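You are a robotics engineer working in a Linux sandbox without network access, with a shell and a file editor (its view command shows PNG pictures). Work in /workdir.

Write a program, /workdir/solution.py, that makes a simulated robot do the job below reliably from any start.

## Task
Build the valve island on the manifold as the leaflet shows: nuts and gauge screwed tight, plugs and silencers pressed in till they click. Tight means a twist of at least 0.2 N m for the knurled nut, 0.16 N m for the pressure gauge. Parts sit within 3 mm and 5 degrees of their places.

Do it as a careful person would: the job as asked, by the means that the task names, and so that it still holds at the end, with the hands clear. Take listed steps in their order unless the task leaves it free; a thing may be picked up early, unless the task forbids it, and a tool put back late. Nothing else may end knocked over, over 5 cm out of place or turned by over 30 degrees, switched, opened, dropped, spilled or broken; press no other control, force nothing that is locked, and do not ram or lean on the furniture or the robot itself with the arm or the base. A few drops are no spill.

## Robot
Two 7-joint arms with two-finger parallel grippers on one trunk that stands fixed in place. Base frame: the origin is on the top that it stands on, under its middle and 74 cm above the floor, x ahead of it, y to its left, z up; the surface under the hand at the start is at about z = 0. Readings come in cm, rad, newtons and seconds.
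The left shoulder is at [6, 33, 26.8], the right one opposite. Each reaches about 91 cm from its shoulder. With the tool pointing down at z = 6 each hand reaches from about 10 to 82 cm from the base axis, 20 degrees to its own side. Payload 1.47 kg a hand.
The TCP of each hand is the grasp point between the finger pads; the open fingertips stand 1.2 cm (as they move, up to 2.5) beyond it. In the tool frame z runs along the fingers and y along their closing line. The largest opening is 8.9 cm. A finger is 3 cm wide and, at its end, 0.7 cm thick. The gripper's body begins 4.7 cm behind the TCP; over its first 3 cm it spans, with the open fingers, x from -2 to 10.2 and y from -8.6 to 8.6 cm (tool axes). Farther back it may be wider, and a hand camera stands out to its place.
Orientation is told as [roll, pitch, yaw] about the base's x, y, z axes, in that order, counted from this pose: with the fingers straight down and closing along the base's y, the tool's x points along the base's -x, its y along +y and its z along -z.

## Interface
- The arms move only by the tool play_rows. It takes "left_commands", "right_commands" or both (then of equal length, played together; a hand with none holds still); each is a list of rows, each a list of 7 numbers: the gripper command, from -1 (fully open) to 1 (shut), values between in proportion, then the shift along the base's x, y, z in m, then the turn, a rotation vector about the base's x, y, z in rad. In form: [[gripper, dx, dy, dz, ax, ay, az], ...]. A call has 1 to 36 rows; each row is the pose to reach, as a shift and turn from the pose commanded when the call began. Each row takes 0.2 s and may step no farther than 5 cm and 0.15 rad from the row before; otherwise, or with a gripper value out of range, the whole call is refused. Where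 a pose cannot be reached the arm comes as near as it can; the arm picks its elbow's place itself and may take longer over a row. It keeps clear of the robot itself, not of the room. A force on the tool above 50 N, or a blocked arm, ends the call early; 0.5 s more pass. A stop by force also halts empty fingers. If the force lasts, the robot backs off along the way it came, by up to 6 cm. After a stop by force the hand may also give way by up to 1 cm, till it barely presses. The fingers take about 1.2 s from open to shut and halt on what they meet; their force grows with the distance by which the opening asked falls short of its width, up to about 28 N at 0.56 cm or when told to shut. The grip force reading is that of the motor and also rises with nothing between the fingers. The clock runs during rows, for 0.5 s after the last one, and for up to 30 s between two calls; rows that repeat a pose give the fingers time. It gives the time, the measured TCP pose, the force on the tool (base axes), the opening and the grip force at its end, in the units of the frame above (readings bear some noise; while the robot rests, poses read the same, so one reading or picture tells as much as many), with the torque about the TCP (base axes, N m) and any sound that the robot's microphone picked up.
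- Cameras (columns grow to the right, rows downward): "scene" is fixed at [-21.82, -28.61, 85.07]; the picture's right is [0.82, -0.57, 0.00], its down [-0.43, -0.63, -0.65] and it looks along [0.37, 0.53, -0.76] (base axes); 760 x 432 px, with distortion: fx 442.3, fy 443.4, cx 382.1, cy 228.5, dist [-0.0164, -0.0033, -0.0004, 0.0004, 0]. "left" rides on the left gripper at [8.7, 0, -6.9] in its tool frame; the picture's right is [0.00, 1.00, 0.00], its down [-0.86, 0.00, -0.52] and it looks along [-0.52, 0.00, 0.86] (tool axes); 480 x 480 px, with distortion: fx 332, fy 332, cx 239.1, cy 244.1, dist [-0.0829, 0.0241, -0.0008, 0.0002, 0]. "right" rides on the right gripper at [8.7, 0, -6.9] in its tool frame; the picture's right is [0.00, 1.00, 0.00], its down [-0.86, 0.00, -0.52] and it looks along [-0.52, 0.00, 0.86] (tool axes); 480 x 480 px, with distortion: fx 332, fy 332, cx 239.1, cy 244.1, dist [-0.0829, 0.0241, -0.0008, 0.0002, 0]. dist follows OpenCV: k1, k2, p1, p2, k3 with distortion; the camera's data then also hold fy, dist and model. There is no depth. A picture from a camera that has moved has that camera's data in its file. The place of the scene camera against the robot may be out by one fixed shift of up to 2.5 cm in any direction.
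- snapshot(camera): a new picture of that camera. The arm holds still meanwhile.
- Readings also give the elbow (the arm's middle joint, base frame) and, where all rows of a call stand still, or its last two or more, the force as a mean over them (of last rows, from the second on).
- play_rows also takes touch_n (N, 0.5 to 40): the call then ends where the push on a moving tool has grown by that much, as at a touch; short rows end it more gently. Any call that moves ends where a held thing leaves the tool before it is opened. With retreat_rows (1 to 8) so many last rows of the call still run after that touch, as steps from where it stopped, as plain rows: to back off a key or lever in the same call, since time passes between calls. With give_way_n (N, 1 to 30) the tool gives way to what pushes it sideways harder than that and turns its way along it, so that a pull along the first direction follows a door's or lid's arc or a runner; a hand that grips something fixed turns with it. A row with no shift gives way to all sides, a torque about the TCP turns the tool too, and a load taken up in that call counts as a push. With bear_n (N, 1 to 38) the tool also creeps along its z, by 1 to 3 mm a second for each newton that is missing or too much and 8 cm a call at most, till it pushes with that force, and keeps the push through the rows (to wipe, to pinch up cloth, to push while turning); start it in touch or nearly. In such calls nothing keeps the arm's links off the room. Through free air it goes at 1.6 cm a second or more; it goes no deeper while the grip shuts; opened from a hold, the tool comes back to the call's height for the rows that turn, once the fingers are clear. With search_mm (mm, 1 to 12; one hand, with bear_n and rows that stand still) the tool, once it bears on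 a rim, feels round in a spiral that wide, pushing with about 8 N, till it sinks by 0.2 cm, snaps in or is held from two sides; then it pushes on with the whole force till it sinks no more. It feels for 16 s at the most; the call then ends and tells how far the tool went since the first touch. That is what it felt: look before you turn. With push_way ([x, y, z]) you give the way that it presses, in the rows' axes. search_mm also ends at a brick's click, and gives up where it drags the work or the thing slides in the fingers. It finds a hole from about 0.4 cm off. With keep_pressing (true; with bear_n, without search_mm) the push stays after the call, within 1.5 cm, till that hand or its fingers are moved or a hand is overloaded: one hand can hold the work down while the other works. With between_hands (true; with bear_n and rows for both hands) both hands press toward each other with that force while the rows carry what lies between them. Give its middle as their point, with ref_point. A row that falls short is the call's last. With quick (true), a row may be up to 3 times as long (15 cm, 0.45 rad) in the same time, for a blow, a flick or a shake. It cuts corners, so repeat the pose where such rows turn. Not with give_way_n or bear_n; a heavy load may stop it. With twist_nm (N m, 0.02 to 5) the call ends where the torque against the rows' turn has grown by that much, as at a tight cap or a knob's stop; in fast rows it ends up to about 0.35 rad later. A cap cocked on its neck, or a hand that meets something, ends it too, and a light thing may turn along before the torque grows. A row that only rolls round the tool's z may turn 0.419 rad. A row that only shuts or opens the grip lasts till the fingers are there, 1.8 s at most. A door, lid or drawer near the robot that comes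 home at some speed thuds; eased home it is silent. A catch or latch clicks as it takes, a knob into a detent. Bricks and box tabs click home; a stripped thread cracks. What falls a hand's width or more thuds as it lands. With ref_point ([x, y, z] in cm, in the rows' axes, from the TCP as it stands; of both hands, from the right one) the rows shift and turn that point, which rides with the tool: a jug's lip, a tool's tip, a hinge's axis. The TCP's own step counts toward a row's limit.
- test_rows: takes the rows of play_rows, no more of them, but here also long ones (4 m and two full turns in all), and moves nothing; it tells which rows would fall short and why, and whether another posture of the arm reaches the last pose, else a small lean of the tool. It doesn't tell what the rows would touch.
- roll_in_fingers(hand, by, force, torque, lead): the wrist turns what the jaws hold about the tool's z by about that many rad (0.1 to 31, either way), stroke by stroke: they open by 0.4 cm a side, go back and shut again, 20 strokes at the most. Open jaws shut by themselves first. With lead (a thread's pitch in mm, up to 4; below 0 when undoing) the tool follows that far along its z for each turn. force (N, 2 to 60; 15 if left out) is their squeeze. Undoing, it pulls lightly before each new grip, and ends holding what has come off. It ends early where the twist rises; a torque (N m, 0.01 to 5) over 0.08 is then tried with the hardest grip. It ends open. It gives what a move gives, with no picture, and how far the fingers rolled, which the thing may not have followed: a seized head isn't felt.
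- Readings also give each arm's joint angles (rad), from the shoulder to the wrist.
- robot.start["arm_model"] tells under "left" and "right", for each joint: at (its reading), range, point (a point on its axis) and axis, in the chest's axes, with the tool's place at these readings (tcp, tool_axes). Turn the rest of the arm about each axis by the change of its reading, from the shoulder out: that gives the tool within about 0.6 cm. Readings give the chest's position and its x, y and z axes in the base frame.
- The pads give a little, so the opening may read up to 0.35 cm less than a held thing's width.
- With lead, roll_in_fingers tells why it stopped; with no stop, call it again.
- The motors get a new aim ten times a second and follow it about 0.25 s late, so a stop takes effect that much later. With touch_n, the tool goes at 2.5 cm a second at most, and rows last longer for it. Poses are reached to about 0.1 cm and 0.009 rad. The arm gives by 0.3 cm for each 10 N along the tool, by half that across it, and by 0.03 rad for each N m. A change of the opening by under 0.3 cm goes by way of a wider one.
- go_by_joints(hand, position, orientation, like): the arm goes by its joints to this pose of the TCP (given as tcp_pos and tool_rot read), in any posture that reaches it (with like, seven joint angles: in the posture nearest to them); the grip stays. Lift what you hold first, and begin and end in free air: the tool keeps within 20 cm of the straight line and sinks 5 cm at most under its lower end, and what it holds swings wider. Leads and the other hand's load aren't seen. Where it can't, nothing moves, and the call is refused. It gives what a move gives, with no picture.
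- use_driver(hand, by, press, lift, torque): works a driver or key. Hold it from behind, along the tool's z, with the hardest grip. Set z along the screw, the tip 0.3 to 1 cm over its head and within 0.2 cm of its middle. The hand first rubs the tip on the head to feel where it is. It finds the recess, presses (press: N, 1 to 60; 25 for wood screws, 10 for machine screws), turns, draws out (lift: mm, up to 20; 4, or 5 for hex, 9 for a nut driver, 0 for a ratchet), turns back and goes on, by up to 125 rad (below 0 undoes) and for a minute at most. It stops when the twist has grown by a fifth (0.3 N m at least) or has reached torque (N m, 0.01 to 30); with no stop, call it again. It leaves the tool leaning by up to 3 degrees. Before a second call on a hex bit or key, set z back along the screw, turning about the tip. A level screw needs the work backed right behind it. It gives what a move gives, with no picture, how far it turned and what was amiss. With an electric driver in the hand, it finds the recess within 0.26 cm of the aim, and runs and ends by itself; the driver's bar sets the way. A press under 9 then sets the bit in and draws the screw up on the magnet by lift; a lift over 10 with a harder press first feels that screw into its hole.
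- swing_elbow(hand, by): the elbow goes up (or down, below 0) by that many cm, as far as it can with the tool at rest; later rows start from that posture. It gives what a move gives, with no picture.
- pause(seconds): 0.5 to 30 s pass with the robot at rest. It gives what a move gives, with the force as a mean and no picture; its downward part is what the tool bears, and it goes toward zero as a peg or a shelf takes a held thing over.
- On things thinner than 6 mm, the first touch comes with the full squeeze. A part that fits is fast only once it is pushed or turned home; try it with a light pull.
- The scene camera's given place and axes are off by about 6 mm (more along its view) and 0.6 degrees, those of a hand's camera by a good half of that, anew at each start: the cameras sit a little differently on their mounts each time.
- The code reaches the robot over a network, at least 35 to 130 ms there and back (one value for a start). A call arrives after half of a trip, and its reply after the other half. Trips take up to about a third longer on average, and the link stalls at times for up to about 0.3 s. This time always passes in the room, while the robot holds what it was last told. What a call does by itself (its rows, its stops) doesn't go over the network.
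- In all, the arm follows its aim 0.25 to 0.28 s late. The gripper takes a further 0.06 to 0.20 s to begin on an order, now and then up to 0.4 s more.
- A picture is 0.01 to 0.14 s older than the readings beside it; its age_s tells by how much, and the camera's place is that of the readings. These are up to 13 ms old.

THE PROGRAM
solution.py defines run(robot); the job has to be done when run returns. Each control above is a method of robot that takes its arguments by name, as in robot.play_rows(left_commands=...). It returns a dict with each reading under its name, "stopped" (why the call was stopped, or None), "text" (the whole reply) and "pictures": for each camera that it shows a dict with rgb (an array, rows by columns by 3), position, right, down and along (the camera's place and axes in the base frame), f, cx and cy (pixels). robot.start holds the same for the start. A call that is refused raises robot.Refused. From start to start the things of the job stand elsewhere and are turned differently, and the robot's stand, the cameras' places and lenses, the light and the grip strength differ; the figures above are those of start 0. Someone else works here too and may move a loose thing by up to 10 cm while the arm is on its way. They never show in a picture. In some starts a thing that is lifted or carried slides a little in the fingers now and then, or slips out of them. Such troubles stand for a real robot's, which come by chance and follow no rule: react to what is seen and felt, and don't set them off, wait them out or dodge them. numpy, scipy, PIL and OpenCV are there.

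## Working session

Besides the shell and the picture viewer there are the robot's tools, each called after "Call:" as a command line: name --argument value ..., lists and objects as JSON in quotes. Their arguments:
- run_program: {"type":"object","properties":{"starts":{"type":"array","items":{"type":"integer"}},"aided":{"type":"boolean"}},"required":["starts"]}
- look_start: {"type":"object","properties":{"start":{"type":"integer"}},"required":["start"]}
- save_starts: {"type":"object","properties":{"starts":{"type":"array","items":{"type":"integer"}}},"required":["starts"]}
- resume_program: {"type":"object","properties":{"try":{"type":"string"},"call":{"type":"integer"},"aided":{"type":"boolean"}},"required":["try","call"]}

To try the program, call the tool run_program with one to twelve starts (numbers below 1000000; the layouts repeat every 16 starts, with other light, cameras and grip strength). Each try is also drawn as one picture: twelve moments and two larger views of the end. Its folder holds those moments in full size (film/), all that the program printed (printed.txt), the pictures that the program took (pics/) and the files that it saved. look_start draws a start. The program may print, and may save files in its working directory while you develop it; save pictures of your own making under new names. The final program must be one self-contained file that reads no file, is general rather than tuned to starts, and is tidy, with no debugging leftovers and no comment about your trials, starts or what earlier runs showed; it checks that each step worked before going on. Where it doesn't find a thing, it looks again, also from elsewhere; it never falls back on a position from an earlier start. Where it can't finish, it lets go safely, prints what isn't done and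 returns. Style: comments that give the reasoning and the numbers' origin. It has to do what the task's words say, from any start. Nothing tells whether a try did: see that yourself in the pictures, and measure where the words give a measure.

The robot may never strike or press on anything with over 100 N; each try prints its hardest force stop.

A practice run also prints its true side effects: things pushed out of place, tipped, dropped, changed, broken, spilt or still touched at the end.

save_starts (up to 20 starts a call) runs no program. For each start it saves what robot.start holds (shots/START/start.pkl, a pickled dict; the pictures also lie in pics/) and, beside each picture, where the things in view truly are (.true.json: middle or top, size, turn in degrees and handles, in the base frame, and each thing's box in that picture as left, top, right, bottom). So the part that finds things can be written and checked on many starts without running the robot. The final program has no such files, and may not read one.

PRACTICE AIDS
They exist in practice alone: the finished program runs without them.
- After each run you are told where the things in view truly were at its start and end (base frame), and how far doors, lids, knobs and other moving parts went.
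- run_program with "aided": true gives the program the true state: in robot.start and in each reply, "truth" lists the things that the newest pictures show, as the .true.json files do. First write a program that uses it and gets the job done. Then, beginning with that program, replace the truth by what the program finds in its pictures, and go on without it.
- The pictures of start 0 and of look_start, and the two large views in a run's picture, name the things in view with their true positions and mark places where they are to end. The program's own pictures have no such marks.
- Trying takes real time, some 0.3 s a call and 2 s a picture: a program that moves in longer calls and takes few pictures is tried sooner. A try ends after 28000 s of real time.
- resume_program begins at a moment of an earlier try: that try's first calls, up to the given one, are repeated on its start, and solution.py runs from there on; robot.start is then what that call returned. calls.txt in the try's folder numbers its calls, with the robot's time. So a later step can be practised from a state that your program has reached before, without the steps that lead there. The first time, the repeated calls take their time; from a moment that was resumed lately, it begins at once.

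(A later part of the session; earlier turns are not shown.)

```bash
cd /workdir; cat dev/src/00_head* dev/src/05_debug* dev/src/10_geometry* dev/src/20_arm*
```

```text
"""Builds the valve island that the leaflet shows."""
import collections
import contextlib
import functools
import itertools
import math
import re

import cv2
import numpy as np
from scipy import ndimage
from scipy.optimize import least_squares
from scipy.sparse import csgraph
from scipy.spatial import cKDTree
from scipy.spatial.transform import Rotation


class Trouble(Exception):
    """A step did not work out. Whoever catches this looks again and tries another way."""


import pickle, time, os, traceback
np.set_printoptions(precision=2, suppress=True, linewidth=200)
_LOG = [None]; _N = [0]; _T = [0.0]; _VERBOSE = False
def log(*a):
    if _LOG[0] is None: _LOG[0] = open('log.txt', 'w')
    _LOG[0].write('%6.1f ' % _T[0] + ' '.join(('%.2f' % v) if isinstance(v, (float, np.floating)) else str(v) for v in a) + '\n'); _LOG[0].flush()
def log_reply(hand, what):
    L = hand.cell.reply; h = hand.name; _T[0] = L['time']
    extra = [l for l in L['text'].split('\n') if not l.startswith(('time', 'left_', 'right_', 'chest', 'left joints', 'right joints', 'head pan', 'stopped', 'truth'))]
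    log('    ', h[0], what, L[h + '_tcp_pos'], 'err', hand.pose[:3, 3] - hand.aim[:3, 3], 'F', L[h + '_ft_force'], 'Tz', L[h + '_torque'][2], 'op', L[h + '_opening'], L[h + '_grip_force'], 'q3,7', L[h + '_joint angles'][2], L[h + '_joint angles'][6], (L['stopped'] or '')[:110], str(extra)[:300] if extra else '')
def log_picture(cell, name, reply, why, picture):
    d = {k: v for k, v in cell.reply.items() if k not in ('text', 'pictures', 'arm_model')}
    p = dict(reply['pictures'][name]); p['rgb'] = cv2.imencode('.png', p['rgb'])[1]
    d.update(truth=reply.get('truth'), pic=p, cam=name, why=why, pose=picture.pose, hold=[(h.held and KINDS.index(h.held.kind), h.hold) for h in cell.hands])
    pickle.dump(d, open('p%03d_%s.pkl' % (_N[0], why.replace(' ', '_')), 'wb')); log('   picture', _N[0], name, why); picture.number = _N[0]; picture.truth = reply.get('truth'); _N[0] += 1
def log_pose(T):
    return '%s yaw %.1f tilt %.1f' % (T[:3, 3], math.degrees(yaw_of(T)), math.degrees(tilt_of(T)))


def log_truth(part, picture, pose=None):
    pose = part.pose if pose is None else pose
    mid = apply(pose, part.kind.shape.middle)
    near = [t for t in getattr(picture, 'truth', None) or [] if all(w in t['name'] for w in part.kind.name.split())]
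    if not near: return ''
    t = min(near, key=lambda t: np.linalg.norm(mid - t['centre']))
    return 'TRUTH off %s dyaw %.1f tilt %.1f/%s' % (mid - t['centre'], math.degrees(wrap(yaw_of(pose) - math.radians(t['yaw'] + 90))), math.degrees(tilt_of(pose)), t['tilt'])
def log_plan(plan):
    if plan.hand is None: return 'no plan'
    return '%s cost %.1f w%.1f ' % (plan.hand.name, plan.cost, plan.faces.width) + ' | '.join('%.1f at %s lean %.0f open %.1f q %s' % (a.cost, a.way[0][:3, 3], math.degrees(lean_of(a.way[0])), a.opening, a.joints) for a in plan.accesses)
# --------------------------------------------------------------------------------------
# Poses are 4 x 4 matrices, lengths are in cm and angles in rad.
# --------------------------------------------------------------------------------------
X, Y, Z = np.eye(3)
FINGERS_DOWN = np.diag([-1.0, 1.0, -1.0, 1.0])  # the tool at roll = pitch = yaw = 0


def turn(axis, angle):
    """Pose (or a stack of them) that turns about a unit axis through the origin."""
    angle = np.asarray(angle, float)[..., None, None]
    x, y, z = axis
    k = np.array([[0, -z, y, 0], [z, 0, -x, 0], [-y, x, 0, 0], [0, 0, 0, 0]], float)
    return np.eye(4) + np.sin(angle) * k + (1 - np.cos(angle)) * (k @ k)


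def shift(vector):
    """Pose (or a stack of them) that shifts by a vector."""
    vector = np.asarray(vector, float)
    pose = np.tile(np.eye(4), vector.shape[:-1] + (1, 1))
    pose[..., :3, 3] = vector
    return pose


def turn_by(rotation_vector):
    angle = np.linalg.norm(rotation_vector)
    return turn(np.asarray(rotation_vector) / angle, angle) if angle > 1e-12 else np.eye(4)


def turn_about(point, rotation_vector):
    return shift(point) @ turn_by(rotation_vector) @ shift(-np.asarray(point, float))


def flat(x, y, z=0.0, yaw=0.0):
    """Pose of something that stands upright."""
    return shift((x, y, z)) @ turn(Z, yaw)


def frame(x_axis, y_axis, z_axis, origin=(0, 0, 0)):
    pose = shift(origin)
    pose[:3, :3] = np.column_stack([x_axis, y_axis, z_axis])
    return pose


def pointing(z_axis, origin=(0, 0, 0)):
    """Some pose whose z axis lies along the given direction."""
    z_axis = unit(z_axis)
    x_axis = unit(np.cross(Y if abs(z_axis[1]) < 0.9 else X, z_axis))
    return frame(x_axis, np.cross(z_axis, x_axis), z_axis, origin)


def inverse(pose):
    return np.linalg.inv(pose)


def apply(pose, points):
    """Points (n x 3, or one) taken through a pose or through each of a stack of poses."""
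    points = np.asarray(points, float)
    if points.ndim == 1:
        return pose[..., :3, :3] @ points + pose[..., :3, 3]
    return points @ np.swapaxes(pose[..., :3, :3], -1, -2) + pose[..., None, :3, 3]


def unit(vector):
    vector = np.asarray(vector, float)
    return vector / np.maximum(np.linalg.norm(vector, axis=-1, keepdims=True), 1e-12)


def wrap(angle):
    return (angle + math.pi) % (2 * math.pi) - math.pi


def yaw_of(pose):
    return math.atan2(pose[1, 0], pose[0, 0])


def tilt_of(pose):
    """Angle between a pose's z axis and the vertical."""
    return np.arccos(np.clip(pose[..., 2, 2], -1, 1))


def lean_of(tool):
    """Angle between the fingers and straight down."""
    return math.pi - tilt_of(tool)


def difference(goal, pose):
    """Shift and rotation vector (base axes) that take a pose to the goal."""
    spin = Rotation.from_matrix(goal[..., :3, :3] @ np.swapaxes(pose[..., :3, :3], -1, -2))
    return goal[..., :3, 3] - pose[..., :3, 3], spin.as_rotvec()


def moved(pose, by=(0, 0, 0), spin=(0, 0, 0)):
    """The pose shifted, and turned about its own origin, both in base axes."""
    return shift(by) @ turn_about(pose[:3, 3], spin) @ pose


def tool_pose(position, roll=0.0, pitch=0.0, yaw=0.0):
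    """Pose of the tool from its position and orientation as the robot tells them."""
    return shift(position) @ turn(Z, yaw) @ turn(Y, pitch) @ turn(X, roll) @ FINGERS_DOWN


def angles_of(tool):
    """The tool's roll, pitch and yaw, as the robot takes them."""
    yaw = yaw_of(tool @ FINGERS_DOWN)
    rest = turn(Z, -yaw) @ tool @ FINGERS_DOWN
    return [math.atan2(-rest[1, 2], rest[1, 1]), math.atan2(-rest[2, 0], rest[0, 0]), yaw]


class Solid:
    """Something to keep clear of: a box or an upright cylinder, and the gap that it is owed."""

    def __init__(self, pose, half, gap, cylinder=False):
        self.pose, self.half, self.gap, self.cylinder = pose, np.array(half, float), gap, cylinder
        self.to_own = inverse(pose)
        extent = np.abs(pose[:3, :3]) @ self.half + gap
        self.low, self.high = pose[:3, 3] - extent, pose[:3, 3] + extent

    @classmethod
    def between(cls, low, high, gap, pose=np.eye(4), cylinder=False):
        low, high = np.array(low, float), np.array(high, float)
        return cls(pose @ shift((low + high) / 2), (high - low) / 2, gap, cylinder)

    @classmethod
    def capsule(cls, a, b, radius):
        a, b = np.array(a, float), np.array(b, float)
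        return cls(pointing(b - a, (a + b) / 2), (0, 0, np.linalg.norm(b - a) / 2), radius)

    def distance(self, points):
        """How far the points are outside the solid and its gap; below 0 within."""
        own = np.abs(self.to_own[:3, :3] @ points.reshape(-1, 3).T + self.to_own[:3, 3:])
        beyond = own - self.half[:, None]
        if self.cylinder:
            beyond = np.array([np.sqrt(own[0] ** 2 + own[1] ** 2) - self.half[0], beyond[2]])
        outside = np.sqrt((np.maximum(beyond, 0) ** 2).sum(0))
        return (outside + np.minimum(beyond.max(0), 0) - self.gap).reshape(points.shape[:-1])


AMPLE = 3.0  # more clearance than this makes no difference to a choice


def clearance(centres, radii, solids):
    """Least distance from each of n sets of balls (n x m x 3) to the solids, AMPLE at most."""
    least = np.full(len(centres), AMPLE)
    if not len(centres):
        return least
    # Only those sets, and those of their balls, whose bounding boxes come near a solid count.
    lows, highs = np.array([(solid.low, solid.high) for solid in solids]).transpose(1, 0, 2)[..., None]
    by_axis = np.ascontiguousarray(centres.transpose(2, 0, 1))
    near_balls, near_sets = (
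        ((by_axis.max(axis) + reach > lows) & (by_axis.min(axis) - reach < highs)).all(1)
        for axis, reach in ((1, radii + AMPLE), (2, radii.max() + AMPLE)))
    for i in np.flatnonzero(near_balls.any(1) & near_sets.any(1)):
        sets, balls = near_sets[i], near_balls[i]
        distances = solids[i].distance(centres[sets][:, balls]) - radii[balls]
        least[sets] = np.minimum(least[sets], distances.min(1))
    return least


def balls_along(a, b, radius):
    """Rows [x, y, z, radius] of balls that fill a capsule to within a seventh of its radius."""
    count = math.ceil(np.linalg.norm(np.subtract(b, a)) / radius) + 1
    return np.column_stack([np.linspace(a, b, count), np.full(count, radius)])


def moved_balls(pose, balls):
    return np.column_stack([apply(pose, balls[:, :3]), balls[:, 3]])


# --------------------------------------------------------------------------------------
# The robot's shape and kinematics. Sizes not given with the task are measured off pictures.
# --------------------------------------------------------------------------------------
FULL_OPENING = 8.9

# Capsules round the right arm's links with all joints at 0, from the arm's foot:
# (joints before the link, one end, other end, radius). The left arm is its mirror image.
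LINKS = (
    (0, (0, 0, 0), (0, 0, 15), 5.2), (1, (0, 0, 15), (0, 0, 26.7), 5.0),
    (2, (0, 0, 26.7), (0, 7.5, 26.7), 5.0), (2, (0, 7.5, 26.7), (0, 7.5, 38), 5.0),
    (2, (0, 7.5, 38), (0, 0, 38), 5.0), (2, (0, 0, 38), (0, 0, 45), 4.8),
    (3, (0, 0, 45), (0, 0, 50), 4.6), (3, (0, 0, 50), (5.25, 0, 56), 4.6),
    (4, (5.25, 0, 56), (5.25, -7.5, 56), 4.6), (4, (5.25, -7.5, 56), (-2.5, -7.5, 63), 4.6),
    (4, (-2.5, -7.5, 63), (-2.5, 0, 63), 4.6), (4, (-2.5, 0, 63), (-2.5, 0, 74), 4.6),
    (5, (-2.5, 0, 74), (-2.5, -6, 82), 3.8), (5, (-2.5, -6, 82), (-2.5, -6, 90.3), 3.8),
    (6, (-2.5, -6, 90.3), (-2.5, 2, 90.3), 4.5), (6, (-2.5, 1, 90.3), (-10.1, 0, 90), 4.5),
    (6, (-10.1, 0, 88.5), (-10.1, 0, 97), 4.5), (7, (-10.1, 0, 97), (-10.1, 0, 102), 4.2),
)
ROBOT_GAP = 1.2  # the robot itself stops about 1 cm short of its own body

# Foot, neck, bracket and pole of the mast between the arms, and the arms' foot plates and cables.
FIXED_BODY = [
    Solid.between((-5, -5, 0), (5, 5, 4), 0.9, cylinder=True),
    Solid.between((-3.6, -3.6, 4), (3.6, 3.6, 8.5), 0.9, cylinder=True),
    Solid.between((-11, -2.8, 8.4), (7.4, 2.8, 10.7), 0.5),
    Solid.capsule((-0.3, 0, 10.6), (-21, 0, 80), 1.7 + ROBOT_GAP),
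] + [solid for y in (-33, 33) for solid in (
    Solid.between((-0.4, y - 6.4, 0), (12.4, y + 6.4, 1.0), 0.6, cylinder=True),
    Solid.between((-5, y - 3, 0), (2, y + 3, 5), ROBOT_GAP))]
# The arms' columns stay where they are, whatever the joints do.
COLUMNS = [Solid.between((x - radius, y - radius, 0), (x + radius, y + radius, top), 1.05, cylinder=True)
           for x, radius, top in ((7.7, 5.9, 8.1), (7.1, 4.8, 26.7)) for y in (-33, 33)]
# What the robot itself keeps a hand away from, as though its fingers stood wide open.
GUARDED = COLUMNS + FIXED_BODY[:2]

MAST_BALLS = np.vstack([
    balls_along((0, 0, 1), (0, 0, 3), 5.0), balls_along((0, 0, 4), (0, 0, 8), 3.8),
    balls_along((-10, 0, 9.5), (5, 0, 9.5), 3.3), balls_along((-0.3, 0, 10.6), (-21, 0, 80), 2.4)])
FOOT_BALLS = np.array([(6 + 4.6 * math.cos(a), y + 4.6 * math.sin(a), 0.5, 2.0)
                       for a in np.arange(16) * math.pi / 8 for y in (-33, 33)]
                      + [(x, y, 3, 3.0) for x in (-3, 0) for y in (-33, 33)])


def fingertip(opening):
    """How far the fingertips stand beyond the TCP: they swing on 5.5 cm links."""
    return math.sqrt(5.5 ** 2 - (opening / 2 - 0.82) ** 2) - 2.98


@functools.lru_cache(maxsize=None)
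def hand_balls(opening):
    """Balls that fill the gripper and its camera, in the tool's frame."""
    tip, pad = fingertip(opening), opening / 2
    hinge = (0, min(pad + 4.4, 7.9), tip - 7.1)
    finger = np.vstack([
        balls_along((-1.15, pad + 0.35, tip - 0.35), (1.15, pad + 0.35, tip - 0.35), 0.38),
        *(balls_along((x, pad + 0.35, tip - 0.8), (x, pad + 0.35, tip - 3.6), 0.42)
          for x in (-1.15, 1.15)),
        balls_along((0, pad + 0.7, tip - 1.5), (0, pad + 0.9, tip - 4.2), 0.85),
        balls_along((0, pad + 1.6, tip - 4.9), hinge, 0.85),
        balls_along(hinge, (0, 4, -8.5), 1.0),
        [(0, 2.6, -7.4, 2.7), (0, 1.5, -10.5, 3.8), (0, 1.5, -14, 3.8), (-4, 1, -9.9, 2.0)]])
    middle = [(0, 0, -7.4, 2.7), (8.9, 0, -8.2, 2.2), (6, 0, -10.3, 1.5), (0, 5, -16.5, 1.6)]
    return np.vstack([finger, finger * (1, -1, 1, 1), middle])


# A few large balls round the same gripper do for keeping it off the robot's own arms.
HAND_HULL = np.array([(0, 0, -1, 3.5), (0, 4.5, -5.5, 3.2), (0, -4.5, -5.5, 3.2), (0, 0, -10, 5.4),
                      (8.9, 0, -8.2, 3.2)])

# Ways of holding the arm, in order of preference: (third joint, wrist turned over). With the
# third joint at 0 the arm lies in one upright plane, which takes the least room.
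POSTURES = ((0.0, False), (0.6, False), (-0.6, False), (0.5, True), (-0.5, True),
            (1.0, False), (-1.0, False), (1.0, True), (-1.0, True))


class Kinematics:
    """One arm's joints and links, for whole stacks of poses at a time."""

    def __init__(self, start, name):
        model = start["arm_model"][name]
        chest = frame(*start["chest axes"], start["chest position"])
        self.limits = np.array(model["range"]) + (0.06, -0.06)
        self.points = apply(chest, model["point"])
        self.axes = unit(np.array(model["axis"]) @ chest[:3, :3].T)
        tool = chest @ frame(*model["tool_axes"], model["tcp"])
        tool[:3, :3] = Rotation.from_matrix(tool[:3, :3]).as_matrix()

        # The model is given at the present readings: turn it back to all joints at 0.
        back = self.links(-np.array([model["at"]]))[:, 0]
        self.axes = np.array([pose[:3, :3] @ axis for pose, axis in zip(back, self.axes)])
        self.points = np.array([apply(pose, point) for pose, point in zip(back, self.points)])
        self.tool = back[7] @ tool
        self.foot = self.points[0] * (1, 1, 0)
        self.side = np.sign(self.foot[1])
        mirror = (1, -self.side, 1)
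        self.capsules = [(link, self.foot + np.multiply(a, mirror),
                          self.foot + np.multiply(b, mirror), radius)
                         for link, a, b, radius in LINKS]
        balls = [(link, ball) for link, a, b, radius in self.capsules
                 for ball in balls_along(a, b, radius)]
        balls += [(8, (*apply(self.tool, ball[:3]), ball[3])) for ball in HAND_HULL]
        self.ball_link = np.array([link for link, _ in balls])
        self.ball = np.array([ball for _, ball in balls])

    def links(self, joints):
        """For n sets of joint angles, how each of the 8 links has moved (8 x n x 4 x 4)."""
        poses = [np.tile(np.eye(4), (len(joints), 1, 1))]
        for point, axis, angle in zip(self.points, self.axes, joints.T):
            own = turn(axis, angle)
            own[:, :3, 3] = point - own[:, :3, :3] @ point
            poses.append(poses[-1] @ own)
        return np.array(poses)

    def forward(self, joints):
        return self.links(np.atleast_2d(joints))[7] @ self.tool

    def solve(self, goals, posture=POSTURES[0], seed=None):
        """Joint angles for a stack of tool poses, by damped Newton steps; and which are valid."""
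        third, turned_over = posture
        if seed is None:
            wrist = apply(goals, (0, 0, -24)) - self.foot
            joints = np.tile([0, -0.2, third, 2.2, 0, 1.1, 0], (len(goals), 1))
            joints[:, 0] = np.arctan2(wrist[:, 1], wrist[:, 0]) * self.axes[0, 2] - third
            if turned_over:
                joints[:, 4:6] = (math.copysign(2.7, -third), -1.0)
            own = inverse(self.forward(joints)) @ goals
            joints[:, 6] = np.arctan2(own[:, 1, 0] - own[:, 0, 1], own[:, 0, 0] + own[:, 1, 1])
            joints[:, 6] *= np.sign(self.axes[6] @ self.tool[:3, 2])
        else:
            joints = np.array(np.broadcast_to(seed, (len(goals), 7)))
        free = [0, 1, 3, 4, 5, 6]
        lever = 20.0  # cm per rad, to weigh turns against shifts
        open_ = np.arange(len(goals))
        for _ in range(25):
            links = self.links(joints[open_])
            tools = links[7] @ self.tool
            by, spin = difference(goals[open_], tools)
            error = np.hstack([by, lever * spin])
            axes = np.stack([links[i][:, :3, :3] @ self.axes[i] for i in free], 1)
            points = np.stack([apply(links[i], self.points[i]) for i in free], 1)
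            rates = np.concatenate([np.cross(axes, tools[:, None, :3, 3] - points), lever * axes], 2)
            step = np.linalg.solve(rates @ rates.transpose(0, 2, 1) + 0.3 * np.eye(6),
                                   rates @ error[..., None])[..., 0]
            step *= np.minimum(1, 0.5 / np.maximum(np.abs(step).max(1, keepdims=True), 1e-9))
            joints[np.ix_(open_, free)] += step
            open_ = open_[np.abs(error).max(1) > 0.005]
            if not len(open_):
                break
        middle = self.limits.mean(1)
        joints = middle + wrap(joints - middle)
        valid = ((joints > self.limits[:, 0]) & (joints < self.limits[:, 1])).all(1)
        valid &= joints[:, 3] > 0.75  # the elbow is straight at 0.4 and goes soft and slow near it
        valid &= joints[:, 1] > -1.45  # go_by_joints won't lay the upper arm flat on its back
        valid[open_] = False
        return joints, valid

    def centres(self, joints):
        """Where the balls that fill the links are, for n sets of joint angles (n x m x 3)."""
        links = self.links(joints)
        return np.concatenate([apply(links[min(link, 7)], self.ball[self.ball_link == link, :3])
                               for link in range(9)], 1)

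    def clearance(self, joints, solids):
        """Least distance of the links from the solids, and of the wrist and hand from the arm."""
        centres = self.centres(joints)
        radii, link = self.ball[:, 3], self.ball_link
        moving = (link >= 2) & (link <= 7)
        least = clearance(centres[:, moving], radii[moving], solids)
        for inner, outer in ((link <= 2, link >= 6), ((link == 3) | (link == 4), link == 8)):
            apart = np.linalg.norm(centres[:, inner, None] - centres[:, None, outer], axis=-1)
            apart -= radii[inner, None] + radii[outer] + 0.3
            least = np.minimum(least, apart.min((1, 2)))
        return least

    def solids(self, joints):
        """The arm at these joint angles, as the other arm has to see it."""
        links = self.links(np.array([joints]))[:, 0]
        solids = [Solid.capsule(apply(links[link], a), apply(links[link], b), radius + ROBOT_GAP)
                  for link, a, b, radius in self.capsules]
        return solids + [Solid(links[7] @ self.tool @ shift(ball[:3]), (0, 0, 0), ball[3] + 2.5)
                         for ball in HAND_HULL]
```

```bash
cd /workdir; cat dev/src/30_picture* dev/src/32_colours* dev/src/33_shapes* dev/src/35_kinds*
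```

```text
# --------------------------------------------------------------------------------------
# Pictures
# --------------------------------------------------------------------------------------
# Logarithms of red, green and blue to lightness, yellowness and greenness.
OPPONENTS = np.array([[1 / 3, 1, -0.5], [1 / 3, 0, 1], [1 / 3, -1, -0.5]], np.float32)

# The corners of a solid that just encloses the ball of radius 1.
BALL = 1.13 * unit([corner for corner in itertools.product((-1, 0, 1), repeat=3) if any(corner)])


def camera_pose(data):
    pose = frame(data["right"], data["down"], data["along"], data["position"])
    pose[:3, :3] = Rotation.from_matrix(pose[:3, :3]).as_matrix()
    return pose


def sample(image, pixels):
    """An image's values between its pixels."""
    pixels = np.asarray(pixels, np.float32)
    rows = pixels if pixels.ndim == 3 else pixels.reshape(1, -1, 2)
    values = cv2.remap(image, rows, None, cv2.INTER_LINEAR, borderMode=cv2.BORDER_REPLICATE)
    return values.reshape(pixels.shape[:-1] + image.shape[2:])


class Picture:
    """A hand camera's picture with its pose and lens, and the pixels that the robot leaves clear."""

    def __init__(self, data, tool, mount):
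        self.rgb, self.tool, self.pose = data["rgb"], tool, tool @ mount
        self.focal = np.array([data["f"], data.get("fy", data["f"])])
        self.centre = np.array([data["cx"], data["cy"]])
        self.distortion = np.array(data.get("dist", np.zeros(5)), float)
        self.clear = np.zeros(self.rgb.shape[:2], np.uint8)
        self.clear[2:-30, 2:-2] = 1  # the gripper's body shows in the last rows
        self.hidden = None
        # In logarithms a contrast is the same in light and in shade; the 20 keeps grain down.
        self.tones = np.log(self.rgb.astype(np.float32) + 20)

    @property
    def eye(self):
        return self.pose[:3, 3]

    def project(self, points):
        """Pixels of points in the base frame; far outside the picture for those behind it."""
        own = (np.asarray(points) - self.eye) @ self.pose[:3, :3]
        depth = np.maximum(own[..., 2], 1e-3)
        x, y = own[..., 0] / depth, own[..., 1] / depth
        r2 = np.minimum(x * x + y * y, 2.0)  # the lens formula folds back beyond the picture
        k1, k2, p1, p2, k3 = self.distortion
        radial = 1 + r2 * (k1 + r2 * (k2 + r2 * k3))
        bent = np.stack([x * radial + 2 * p1 * x * y + p2 * (r2 + 2 * x * x),
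                         y * radial + 2 * p2 * x * y + p1 * (r2 + 2 * y * y)], -1)
        return np.clip(self.centre + self.focal * bent, -2e4, 2e4)

    def on_level(self, pixels, height):
        """Where the rays through these pixels meet a level plane."""
        pixels = np.asarray(pixels, float)
        lens = np.array([[self.focal[0], 0, self.centre[0]], [0, self.focal[1], self.centre[1]],
                         [0, 0, 1]])
        straight = cv2.undistortPoints(pixels.reshape(-1, 1, 2), lens, self.distortion)[:, 0]
        rays = np.column_stack([straight, np.ones(len(straight))]) @ self.pose[:3, :3].T
        points = self.eye + rays * ((height - self.eye[2]) / np.minimum(rays[:, 2:], -1e-3))
        return points.reshape(pixels.shape[:-1] + (3,))

    def ground(self):
        """For each fourth pixel, the point of the table's plane that it looks at."""
        height, width = self.clear.shape
        return self.on_level(np.dstack(np.meshgrid(np.arange(2, width, 4), np.arange(2, height, 4))), 0)

    def level_view(self, low, high, height, step):
        """Pixels that show a grid (x down, y across) on a level plane, and the grid's points."""
        x, y = np.meshgrid(*(np.arange(a, b, step) for a, b in zip(low, high)), indexing="ij")
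        points = np.stack([x, y, np.full_like(x, height)], -1).astype(np.float32)
        return self.project(points), points

    def shows(self, pixels):
        return sample(self.clear, pixels) > 0

    def scale_at(self, point):
        """Pixels to the cm at a point."""
        return self.focal[0] / max((point - self.eye) @ self.pose[:3, 2], 1.0)

    def hide(self, balls):
        """Marks the pixels behind some balls (rows of x, y, z and radius) as not clear."""
        self.hidden = balls
        corners = balls[:, None, :3] + balls[:, None, 3:] * BALL
        depths = (corners - self.eye) @ self.pose[:3, 2]
        for outline, depth in zip(self.project(corners), depths):
            if (depth > 1.0).sum() > 13:
                hull = cv2.convexHull(np.round(outline[depth > 1.0]).astype(np.int32))
                cv2.fillConvexPoly(self.clear, hull, 0)

    def balance(self, expected, last):
        """Takes all colours relative to the table's nearby, which rids them of the camera's
        cast and exposure and of broad shadows, and rates them as each material.

        `expected` tells what each pixel should show. Returns the table's colour; where too
        little of it shows, that is the `last` one of this camera.
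        """
        colours = cv2.GaussianBlur(self.tones, (0, 0), 0.7) @ OPPONENTS
        on_table, on_plate = ((expected == MATERIAL[name]) & (self.clear > 0) for name in ("table", "plate"))
        table = last
        if on_table.mean() > 0.04 or last is None:
            # The table is the yellowest of the broad surfaces: close in on it from that side.
            chosen = colours[on_table if on_table.any() else ~on_table][::16]
            table = chosen[np.argsort(chosen[:, 1])[int(0.7 * len(chosen))]]
            for _ in range(4):
                table = np.median(chosen[np.abs(chosen - table)[:, 1] < 0.07], 0)
        self.colours = colours - local_colour(colours, on_table, table)
        self.costs = np.dstack([material_cost(self.colours, name).astype(np.float16) for name in MATERIALS])
        self.costs[..., MATERIAL["table"]] = ground_cost(self.colours)
        if on_plate.sum() > 400:  # a nut is often only a little lighter than the plate next to it
            plate = local_colour(colours, on_plate, np.median(colours[on_plate], 0))
            self.costs[..., MATERIAL["plate"]] = ground_cost(colours - plate)
        return table


# Lightness, yellowness and greenness of each material against the table: (mean, spread).
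MATERIALS = {
    "table": ((0.0, 0.0, 0.0), (0.10, 0.018, 0.012)),
    "paper": ((0.2, -0.13, -0.04), (0.22, 0.035, 0.02)),
    "plate": ((-0.4, -0.28, -0.03), (0.2, 0.04, 0.02)),
    "metal": ((0.22, -0.185, -0.033), (0.3, 0.06, 0.028)),
    "steel": ((-0.6, -0.23, -0.03), (0.28, 0.045, 0.018)),
    "white": ((0.22, -0.138, -0.03), (0.28, 0.028, 0.02)),
    "label": ((-0.25, -0.08, -0.005), (0.28, 0.04, 0.013)),
    "grey": ((-0.08, -0.16, -0.02), (0.33, 0.055, 0.017)),
    "black": ((-0.58, -0.15, -0.037), (0.28, 0.065, 0.018)),
    "hole": ((-1.0, -0.2, -0.07), (0.24, 0.3, 0.05)),
    "gold": ((-0.15, 0.56, 0.155), (0.32, 0.18, 0.07)),
    "brass": ((-0.3, 0.16, 0.04), (0.42, 0.14, 0.04)),
    "blue": ((-0.35, -0.82, -0.02), (0.3, 0.29, 0.045)),
    "navy": ((-0.5, -0.36, -0.06), (0.25, 0.18, 0.025)),
    "orange": ((0.0, 0.5, -0.02), (0.18, 0.3, 0.055)),
}
SHADE = ((-0.35, -0.015, 0.0), (0.25, 0.025, 0.015))
# Glossy parts turn pale where they mirror a lamp, and a nut's rim mirrors the table.
GLARE = {"gold": ((0.3, 0.15, 0.02), (0.15, 0.15, 0.05)),
         "black": ((0.0, -0.17, -0.04), (0.2, 0.04, 0.015)),
         "steel": ((-0.3, -0.045, -0.005), (0.15, 0.03, 0.01))}
MATERIAL = {name: index for index, name in enumerate(MATERIALS)}
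UNKNOWN = len(MATERIALS)


def colour_cost(colours, mean, spread):
    """Minus the log likelihood of each colour, with long tails."""
    off = (colours - np.float32(mean)) / np.float32(spread)
    return 4 * np.log1p(np.einsum("...i,...i", off, off) / 8) + float(np.log(spread).sum())


def ground_cost(colours):
    """The same for an even surface that the colours are relative to, in light or in shade."""
    return np.minimum(colour_cost(colours, *MATERIALS["table"]), colour_cost(colours, *SHADE) + 0.5)


def material_cost(colours, name):
    cost = colour_cost(colours, *MATERIALS[name])
    return np.minimum(cost, colour_cost(colours, *GLARE[name]) + 2) if name in GLARE else cost


def local_colour(colours, likely, usual):
    """How the colour of a broad surface drifts over the picture, from where it likely shows."""
    small, likely = colours[2::4, 2::4], likely[2::4, 2::4]
    nearby = np.broadcast_to(usual, small.shape)
    for spread in ((0.6, 0.04, 0.04), (0.3, 0.03, 0.03)):
        weight = likely * np.exp(-0.5 * (((small - nearby) / spread) ** 2).sum(-1))
        total = cv2.GaussianBlur(np.dstack([weight[..., None] * (small - usual), weight]), (0, 0), 6)
        nearby = usual + total[..., :3] / (total[..., 3:] + 0.1)  # a faint likeness draws little
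    return cv2.resize(nearby.astype(np.float32), colours.shape[1::-1])


# --------------------------------------------------------------------------------------
# What the things look like. All sizes are measured off close, calibrated pictures.
# --------------------------------------------------------------------------------------
class Prism:
    """A convex piece of a thing: a polygon drawn out along the z axis of a pose."""

    def __init__(self, material, pose, polygon, length, rounding=0.0):
        self.material, self.length, self.rounding = material, length, rounding
        self.base, self.axis = pose[:3, 3], pose[:3, 2]
        bottom = apply(pose, np.column_stack([polygon, np.zeros(len(polygon))]))
        top = bottom + length * self.axis
        self.corners = np.vstack([bottom, top])
        self.round = len(polygon) > 8
        along = np.roll(bottom, -1, 0) - bottom
        sides = unit(np.cross(along, self.axis))
        # An edge: its start, its run, the normals of its two faces, and whether it is sharp.
        self.edges = []
        for low, high, run, side, last in zip(bottom, top, along, sides, np.roll(sides, 1, 0)):
            self.edges.append((high, run, self.axis, side if length else self.axis, True))
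            if length:
                self.edges.append((low, run, -self.axis, side, True))
                self.edges.append((low, high - low, last, side, not self.round))


def rod(material, base, axis, length, diameter, sides=28, rounding=0.0):
    angles = 2 * math.pi * np.arange(sides) / sides
    polygon = diameter / 2 * np.column_stack([np.cos(angles), np.sin(angles)])
    return Prism(material, pointing(axis, base), polygon, length, rounding)


def block(material, base, axis, length, width, depth, rounding=0.0):
    polygon = np.array([(-1, -1), (1, -1), (1, 1), (-1, 1)]) * (width / 2, depth / 2)
    return Prism(material, pointing(axis, base), polygon, length, rounding)


class Shape:
    """A body, and pieces or flat marks that stand on its faces or on one another."""

    def __init__(self, *prisms, spacing=0.25):
        self.prisms = prisms
        self.materials = np.array([MATERIAL[prism.material] for prism in prisms])
        self.marks = np.array([not prism.length and np.ptp(prism.corners, axis=0).max() < 1.5
                               for prism in prisms])
        self.corners = np.vstack([prism.corners for prism in prisms])
        # About the most that each material can show of itself, in cm2.
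        self.areas = np.bincount(self.materials, [np.sort(np.ptp(prism.corners, axis=0))[1:].prod()
                                                  * (1.4 if prism.length else 0.8) for prism in prisms], UNKNOWN)
        self.middle = (self.corners.min(0) + self.corners.max(0)) / 2
        self.radius = np.linalg.norm(self.corners - self.middle, axis=1).max()
        rows = []
        for index, prism in enumerate(prisms):
            for start, run, one, other, sharp in prism.edges:
                length = np.linalg.norm(run)
                count = math.ceil(length / spacing)
                for part in (np.arange(count) + 0.5) / count:
                    rows.append((start + part * run, run / length, one, other, sharp,
                                 prism.rounding, length / count, index))
        (self.points, self.runs, self.normals, self.other_normals, self.sharp, self.roundings,
         self.lengths, self.owners) = (np.array(column) for column in zip(*rows))
        # A large thing may reach behind the camera, so its outline needs points all along.
        outlines = [np.vstack([prism.corners, self.points[(self.owners == index) & (self.radius > 10)]])
                    for index, prism in enumerate(prisms)]
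        self.outlines, self.first = np.vstack(outlines), np.cumsum([0] + [len(o) for o in outlines])

    def order(self, eye):
        """The prisms from back to front, for an eye given in the shape's own frame."""
        rest = range(1, len(self.prisms))
        front = [i for i in rest if (eye - self.prisms[i].base) @ self.prisms[i].axis > 0]
        return [i for i in reversed(rest) if i not in front and self.prisms[i].length] + [0] + front

    def paint(self, canvas, pose, picture, values, corner=(0, 0), scale=1.0):
        """Paints each prism's value where it shows. The canvas may be a scaled cut-out."""
        points = apply(pose, self.outlines)
        ahead = (points - picture.eye) @ picture.pose[:3, 2] > 0.5
        pixels = np.round((picture.project(points) - corner) * scale * 8).astype(np.int32)
        for i in self.order(apply(inverse(pose), picture.eye)):
            own = slice(*self.first[i:i + 2])
            if ahead[own].any():
                cv2.fillConvexPoly(canvas, cv2.convexHull(pixels[own][ahead[own]]), int(values[i]), shift=3)

    def edges(self, pose, picture):
        """Points on the edges that the picture should show, their directions and lengths."""
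        eye = apply(inverse(pose), picture.eye)
        sight = unit(eye - self.points)
        one, other = ((normals * sight).sum(1) > 0 for normals in (self.normals, self.other_normals))
        outline = one != other
        # A rounded edge shows where the sight grazes it, or else halfway round.
        corner = self.normals + self.other_normals
        corner /= (corner * self.normals).sum(1, keepdims=True)
        grazed = unit(np.cross(self.runs, sight))
        grazed *= np.sign((grazed * corner).sum(1, keepdims=True))
        outward = np.where(outline[:, None], grazed, unit(corner))
        points = apply(pose, self.points + self.roundings[:, None] * (outward - corner))
        order = self.order(eye)
        depth = np.zeros(len(self.prisms), int)
        depth[order] = 1 + np.arange(len(order))
        canvas = np.zeros_like(picture.clear)
        self.paint(canvas, pose, picture, depth)
        pixels = picture.project(points)
        keep = (outline | (one & self.sharp)) & picture.shows(pixels)
        keep &= sample(canvas, np.round(pixels)) <= depth[self.owners]
        return points[keep], self.runs[keep] @ pose[:3, :3].T, self.lengths[keep]


# A part's frame: upright as it is fitted, the origin under its body, x away from the robot.
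def valve_shape(colour):
    return Shape(block(colour, (0, 0, 0), Z, 2.98, 8.36, 2.56, rounding=0.07),
                 rod("hole", (2.4, 0, 2.98), Z, 0, 0.92), rod("hole", (2.4, 0, 0), -Z, 0, 0.92),
                 rod("grey", (0.4, 0, 2.98), Z, 0.42, 0.46),
                 *(rod("black", (-4.18, 0, z), -X, 0.46, 0.87) for z in (0.8, 2.2)))


COIL_SHAPE = Shape(block("black", (0, 0, 0), Z, 2.75, 7.58, 2.79),
                   rod("hole", (2.2, 0, 2.75), Z, 0, 0.86), rod("hole", (2.2, 0, 0), -Z, 0, 0.86),
                   block("hole", (-2.4, 0, 2.75), Z, 0, 0.88, 1.27),
                   *(block("label", (1.0, y, 1.4), y * Y, 0, 1.0, 3.05) for y in (-1.4, 1.4)))
PLUG_SHAPE = Shape(block("grey", (0, 0, 0.78), Z, 2.39, 2.4, 2.2, rounding=0.19),
                   block("black", (0, 0, 0.78), -Z, 0.78, 0.75, 1.15),
                   rod("black", (-1.2, 0, 2.0), -X, 1.07, 1.39, sides=6),
                   rod("orange", (0, 0, 3.17), Z, 0, 0.58))
NUT_SHAPE = Shape(rod("steel", (0, 0, 0.6), Z, 1.0, 2.64), rod("metal", (0, 0, 0.6), -Z, 0, 2.64),
                  rod("steel", (0, 0, 0.6), -Z, 0.6, 1.83), rod("metal", (0, 0, 0), -Z, 0, 1.83),
                  rod("metal", (0, 0, 1.6), Z, 0, 2.64),
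                  *(rod("brass", (0, 0, z), axis, 0, diameter)
                    for z, axis in ((0, -Z), (1.6, Z)) for diameter in (1.16, 0.82)))
SILENCER_SHAPE = Shape(rod("white", (0, 0, 1.73), Z, 2.45, 1.6), rod("white", (0, 0, 4.18), Z, 0.28, 1.34),
                       rod("navy", (0, 0, 1.73), -Z, 0.35, 1.6), rod("navy", (0, 0, 1.38), -Z, 1.38, 0.74))
GAUGE_SHAPE = Shape(rod("black", (0, 0, 1.92), Z, 1.96, 4.2, rounding=0.17),
                    rod("white", (0, 0, 3.88), Z, 0, 3.88), rod("brass", (0, 0, 1.92), -Z, 0.72, 1.4),
                    rod("brass", (0, 0, 1.2), -Z, 1.2, 0.96))

MANIFOLD_TOP = 2.8
STATIONS = (8.4, 2.8, -2.8, -8.4)
STUD_X, STUD_TOP = 2.4, 9.8
PORTS = [(x, y) for y in STATIONS for x in (-1.2, 0, 1.2)]
SILENCER_HOLES = [(2.6, 14.8), (-2.6, 14.8)]
GAUGE_HOLE = (0, -15.0)


MANIFOLD_SHAPE = Shape(block("metal", (0, -0.2, 0), Z, MANIFOLD_TOP, 10.4, 35.6),
                       *(block("metal", (0, y - 0.2, 0.3), y * Y, 2.4, 0.6, 3.8) for y in (-17.8, 17.8)),
                       *(rod("steel", (STUD_X, y, MANIFOLD_TOP), Z, 7.0, 0.8) for y in STATIONS),
                       *(rod("steel", (x, y, MANIFOLD_TOP), Z, 0, 1.1)
                         for x, y in PORTS + SILENCER_HOLES + [GAUGE_HOLE]), spacing=1.0)
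PLATE_TOP = 2.0
PLATE_SHAPE = Shape(block("black", (0, 0, 0), Z, PLATE_TOP, 19.0, 21.0),
                    block("plate", (0, 0, PLATE_TOP), Z, 0, 19.0, 21.0), spacing=1.0)
CARD = turn(Y, 0.52)  # the leaflet leans back from its lower edge
LEAFLET_SHAPE = Shape(Prism("paper", frame(X, Z, -Y, (0, 21.3, 0)),
                            np.array([(0, 0), (19.3, 0), 30.2 * CARD[::2, 2]]), 42.6), spacing=1.5)


# --------------------------------------------------------------------------------------
# The parts
# --------------------------------------------------------------------------------------
def leaning(angle):
    """Which way is down, in its own frame, for a part that has tipped toward its x."""
    return math.sin(angle) * X - math.cos(angle) * Z


class Kind:
    """A kind of part: its looks, and the ways in which it can lie (upright first, then on end)."""

    def __init__(self, name, shape, count, downs, round_=False, contrast=1.0):
        self.name, self.shape, self.count, self.round = name, shape, count, round_
        self.contrast = contrast  # how well its colours stand out, as against the other kinds'
        self.rests = [self.lying(down) for down in [-Z] + downs]
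        self.stages = self.rests[:2]  # how it is set down on its way to being upright
        self.guesses = [turn(Z, self.yaws(rest, 24)) @ rest for rest in self.rests]
        low, size = shape.corners.min(0), np.ptp(shape.corners, axis=0)
        counts = np.ceil(size / 1.8).astype(int)
        centres = low + (np.indices(counts).reshape(3, -1).T + 0.5) * size / counts
        self.balls = np.insert(centres, 3, 0.4 * np.linalg.norm(size / counts), axis=1)

    def lying(self, down):
        """Its pose on the table with this direction of its own pointing down."""
        pose = turn_by(Rotation.align_vectors([-Z], [down])[0].as_rotvec())
        return shift((0, 0, -apply(pose, self.shape.corners)[:, 2].min())) @ pose

    def yaws(self, pose, count):
        """Turns about the vertical that make a difference to a part that lies like this."""
        return [0.0] if self.round and abs(pose[2, 2]) > 0.99 else np.arange(count) * math.tau / count

    def solid(self, pose, gap):
        corners = self.shape.corners
        return Solid.between(corners.min(0), corners.max(0), gap, pose, cylinder=self.round)


BLUE_VALVE, GOLD_VALVE = (Kind(f"{colour} valve", valve_shape(colour), 2, [X, Y, -Y, leaning(-3.03)])
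                          for colour in ("blue", "gold"))
COIL = Kind("coil", COIL_SHAPE, 4, [X, Y, -Y, -X, Z])
GAUGE = Kind("gauge", GAUGE_SHAPE, 1, [X, Z, leaning(0.92)], round_=True)
PLUG = Kind("plug", PLUG_SHAPE, 4, [X, Y, -Y, Z, -X, leaning(-0.63), leaning(0.75)])
SILENCER = Kind("silencer", SILENCER_SHAPE, 2, [X], round_=True)
NUT = Kind("nut", NUT_SHAPE, 4, [X, Z, leaning(1.0)], round_=True, contrast=0.3)
# So near the table the hand can't give an upside-down nut a whole quarter turn. It is let go
# 15 degrees short of that, which is well past its tipping point at 61 degrees.
NUT.stages[1] = NUT.lying(leaning(1.83))
KINDS = (BLUE_VALVE, GOLD_VALVE, COIL, GAUGE, PLUG, SILENCER, NUT)


class Part:
    """A part where it was last seen or left."""

    def __init__(self, kind, pose, sharpness=0.0):
        self.kind, self.pose = kind, pose
        self.sharpness = sharpness  # pixels to the cm of the picture that the pose comes from
        self.fitted = False
        self.moves = 0  # how often it has been set down elsewhere
        self.in_the_way = False  # whether it has to be moved before the building goes on

    @property
    def middle(self):
        return apply(self.pose, self.kind.shape.middle)

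    def solid(self):
        """A pose is good to about three pixels."""
        return self.kind.solid(self.pose, 0.15 if self.fitted else min(3 / max(self.sharpness, 1), 0.6))
```

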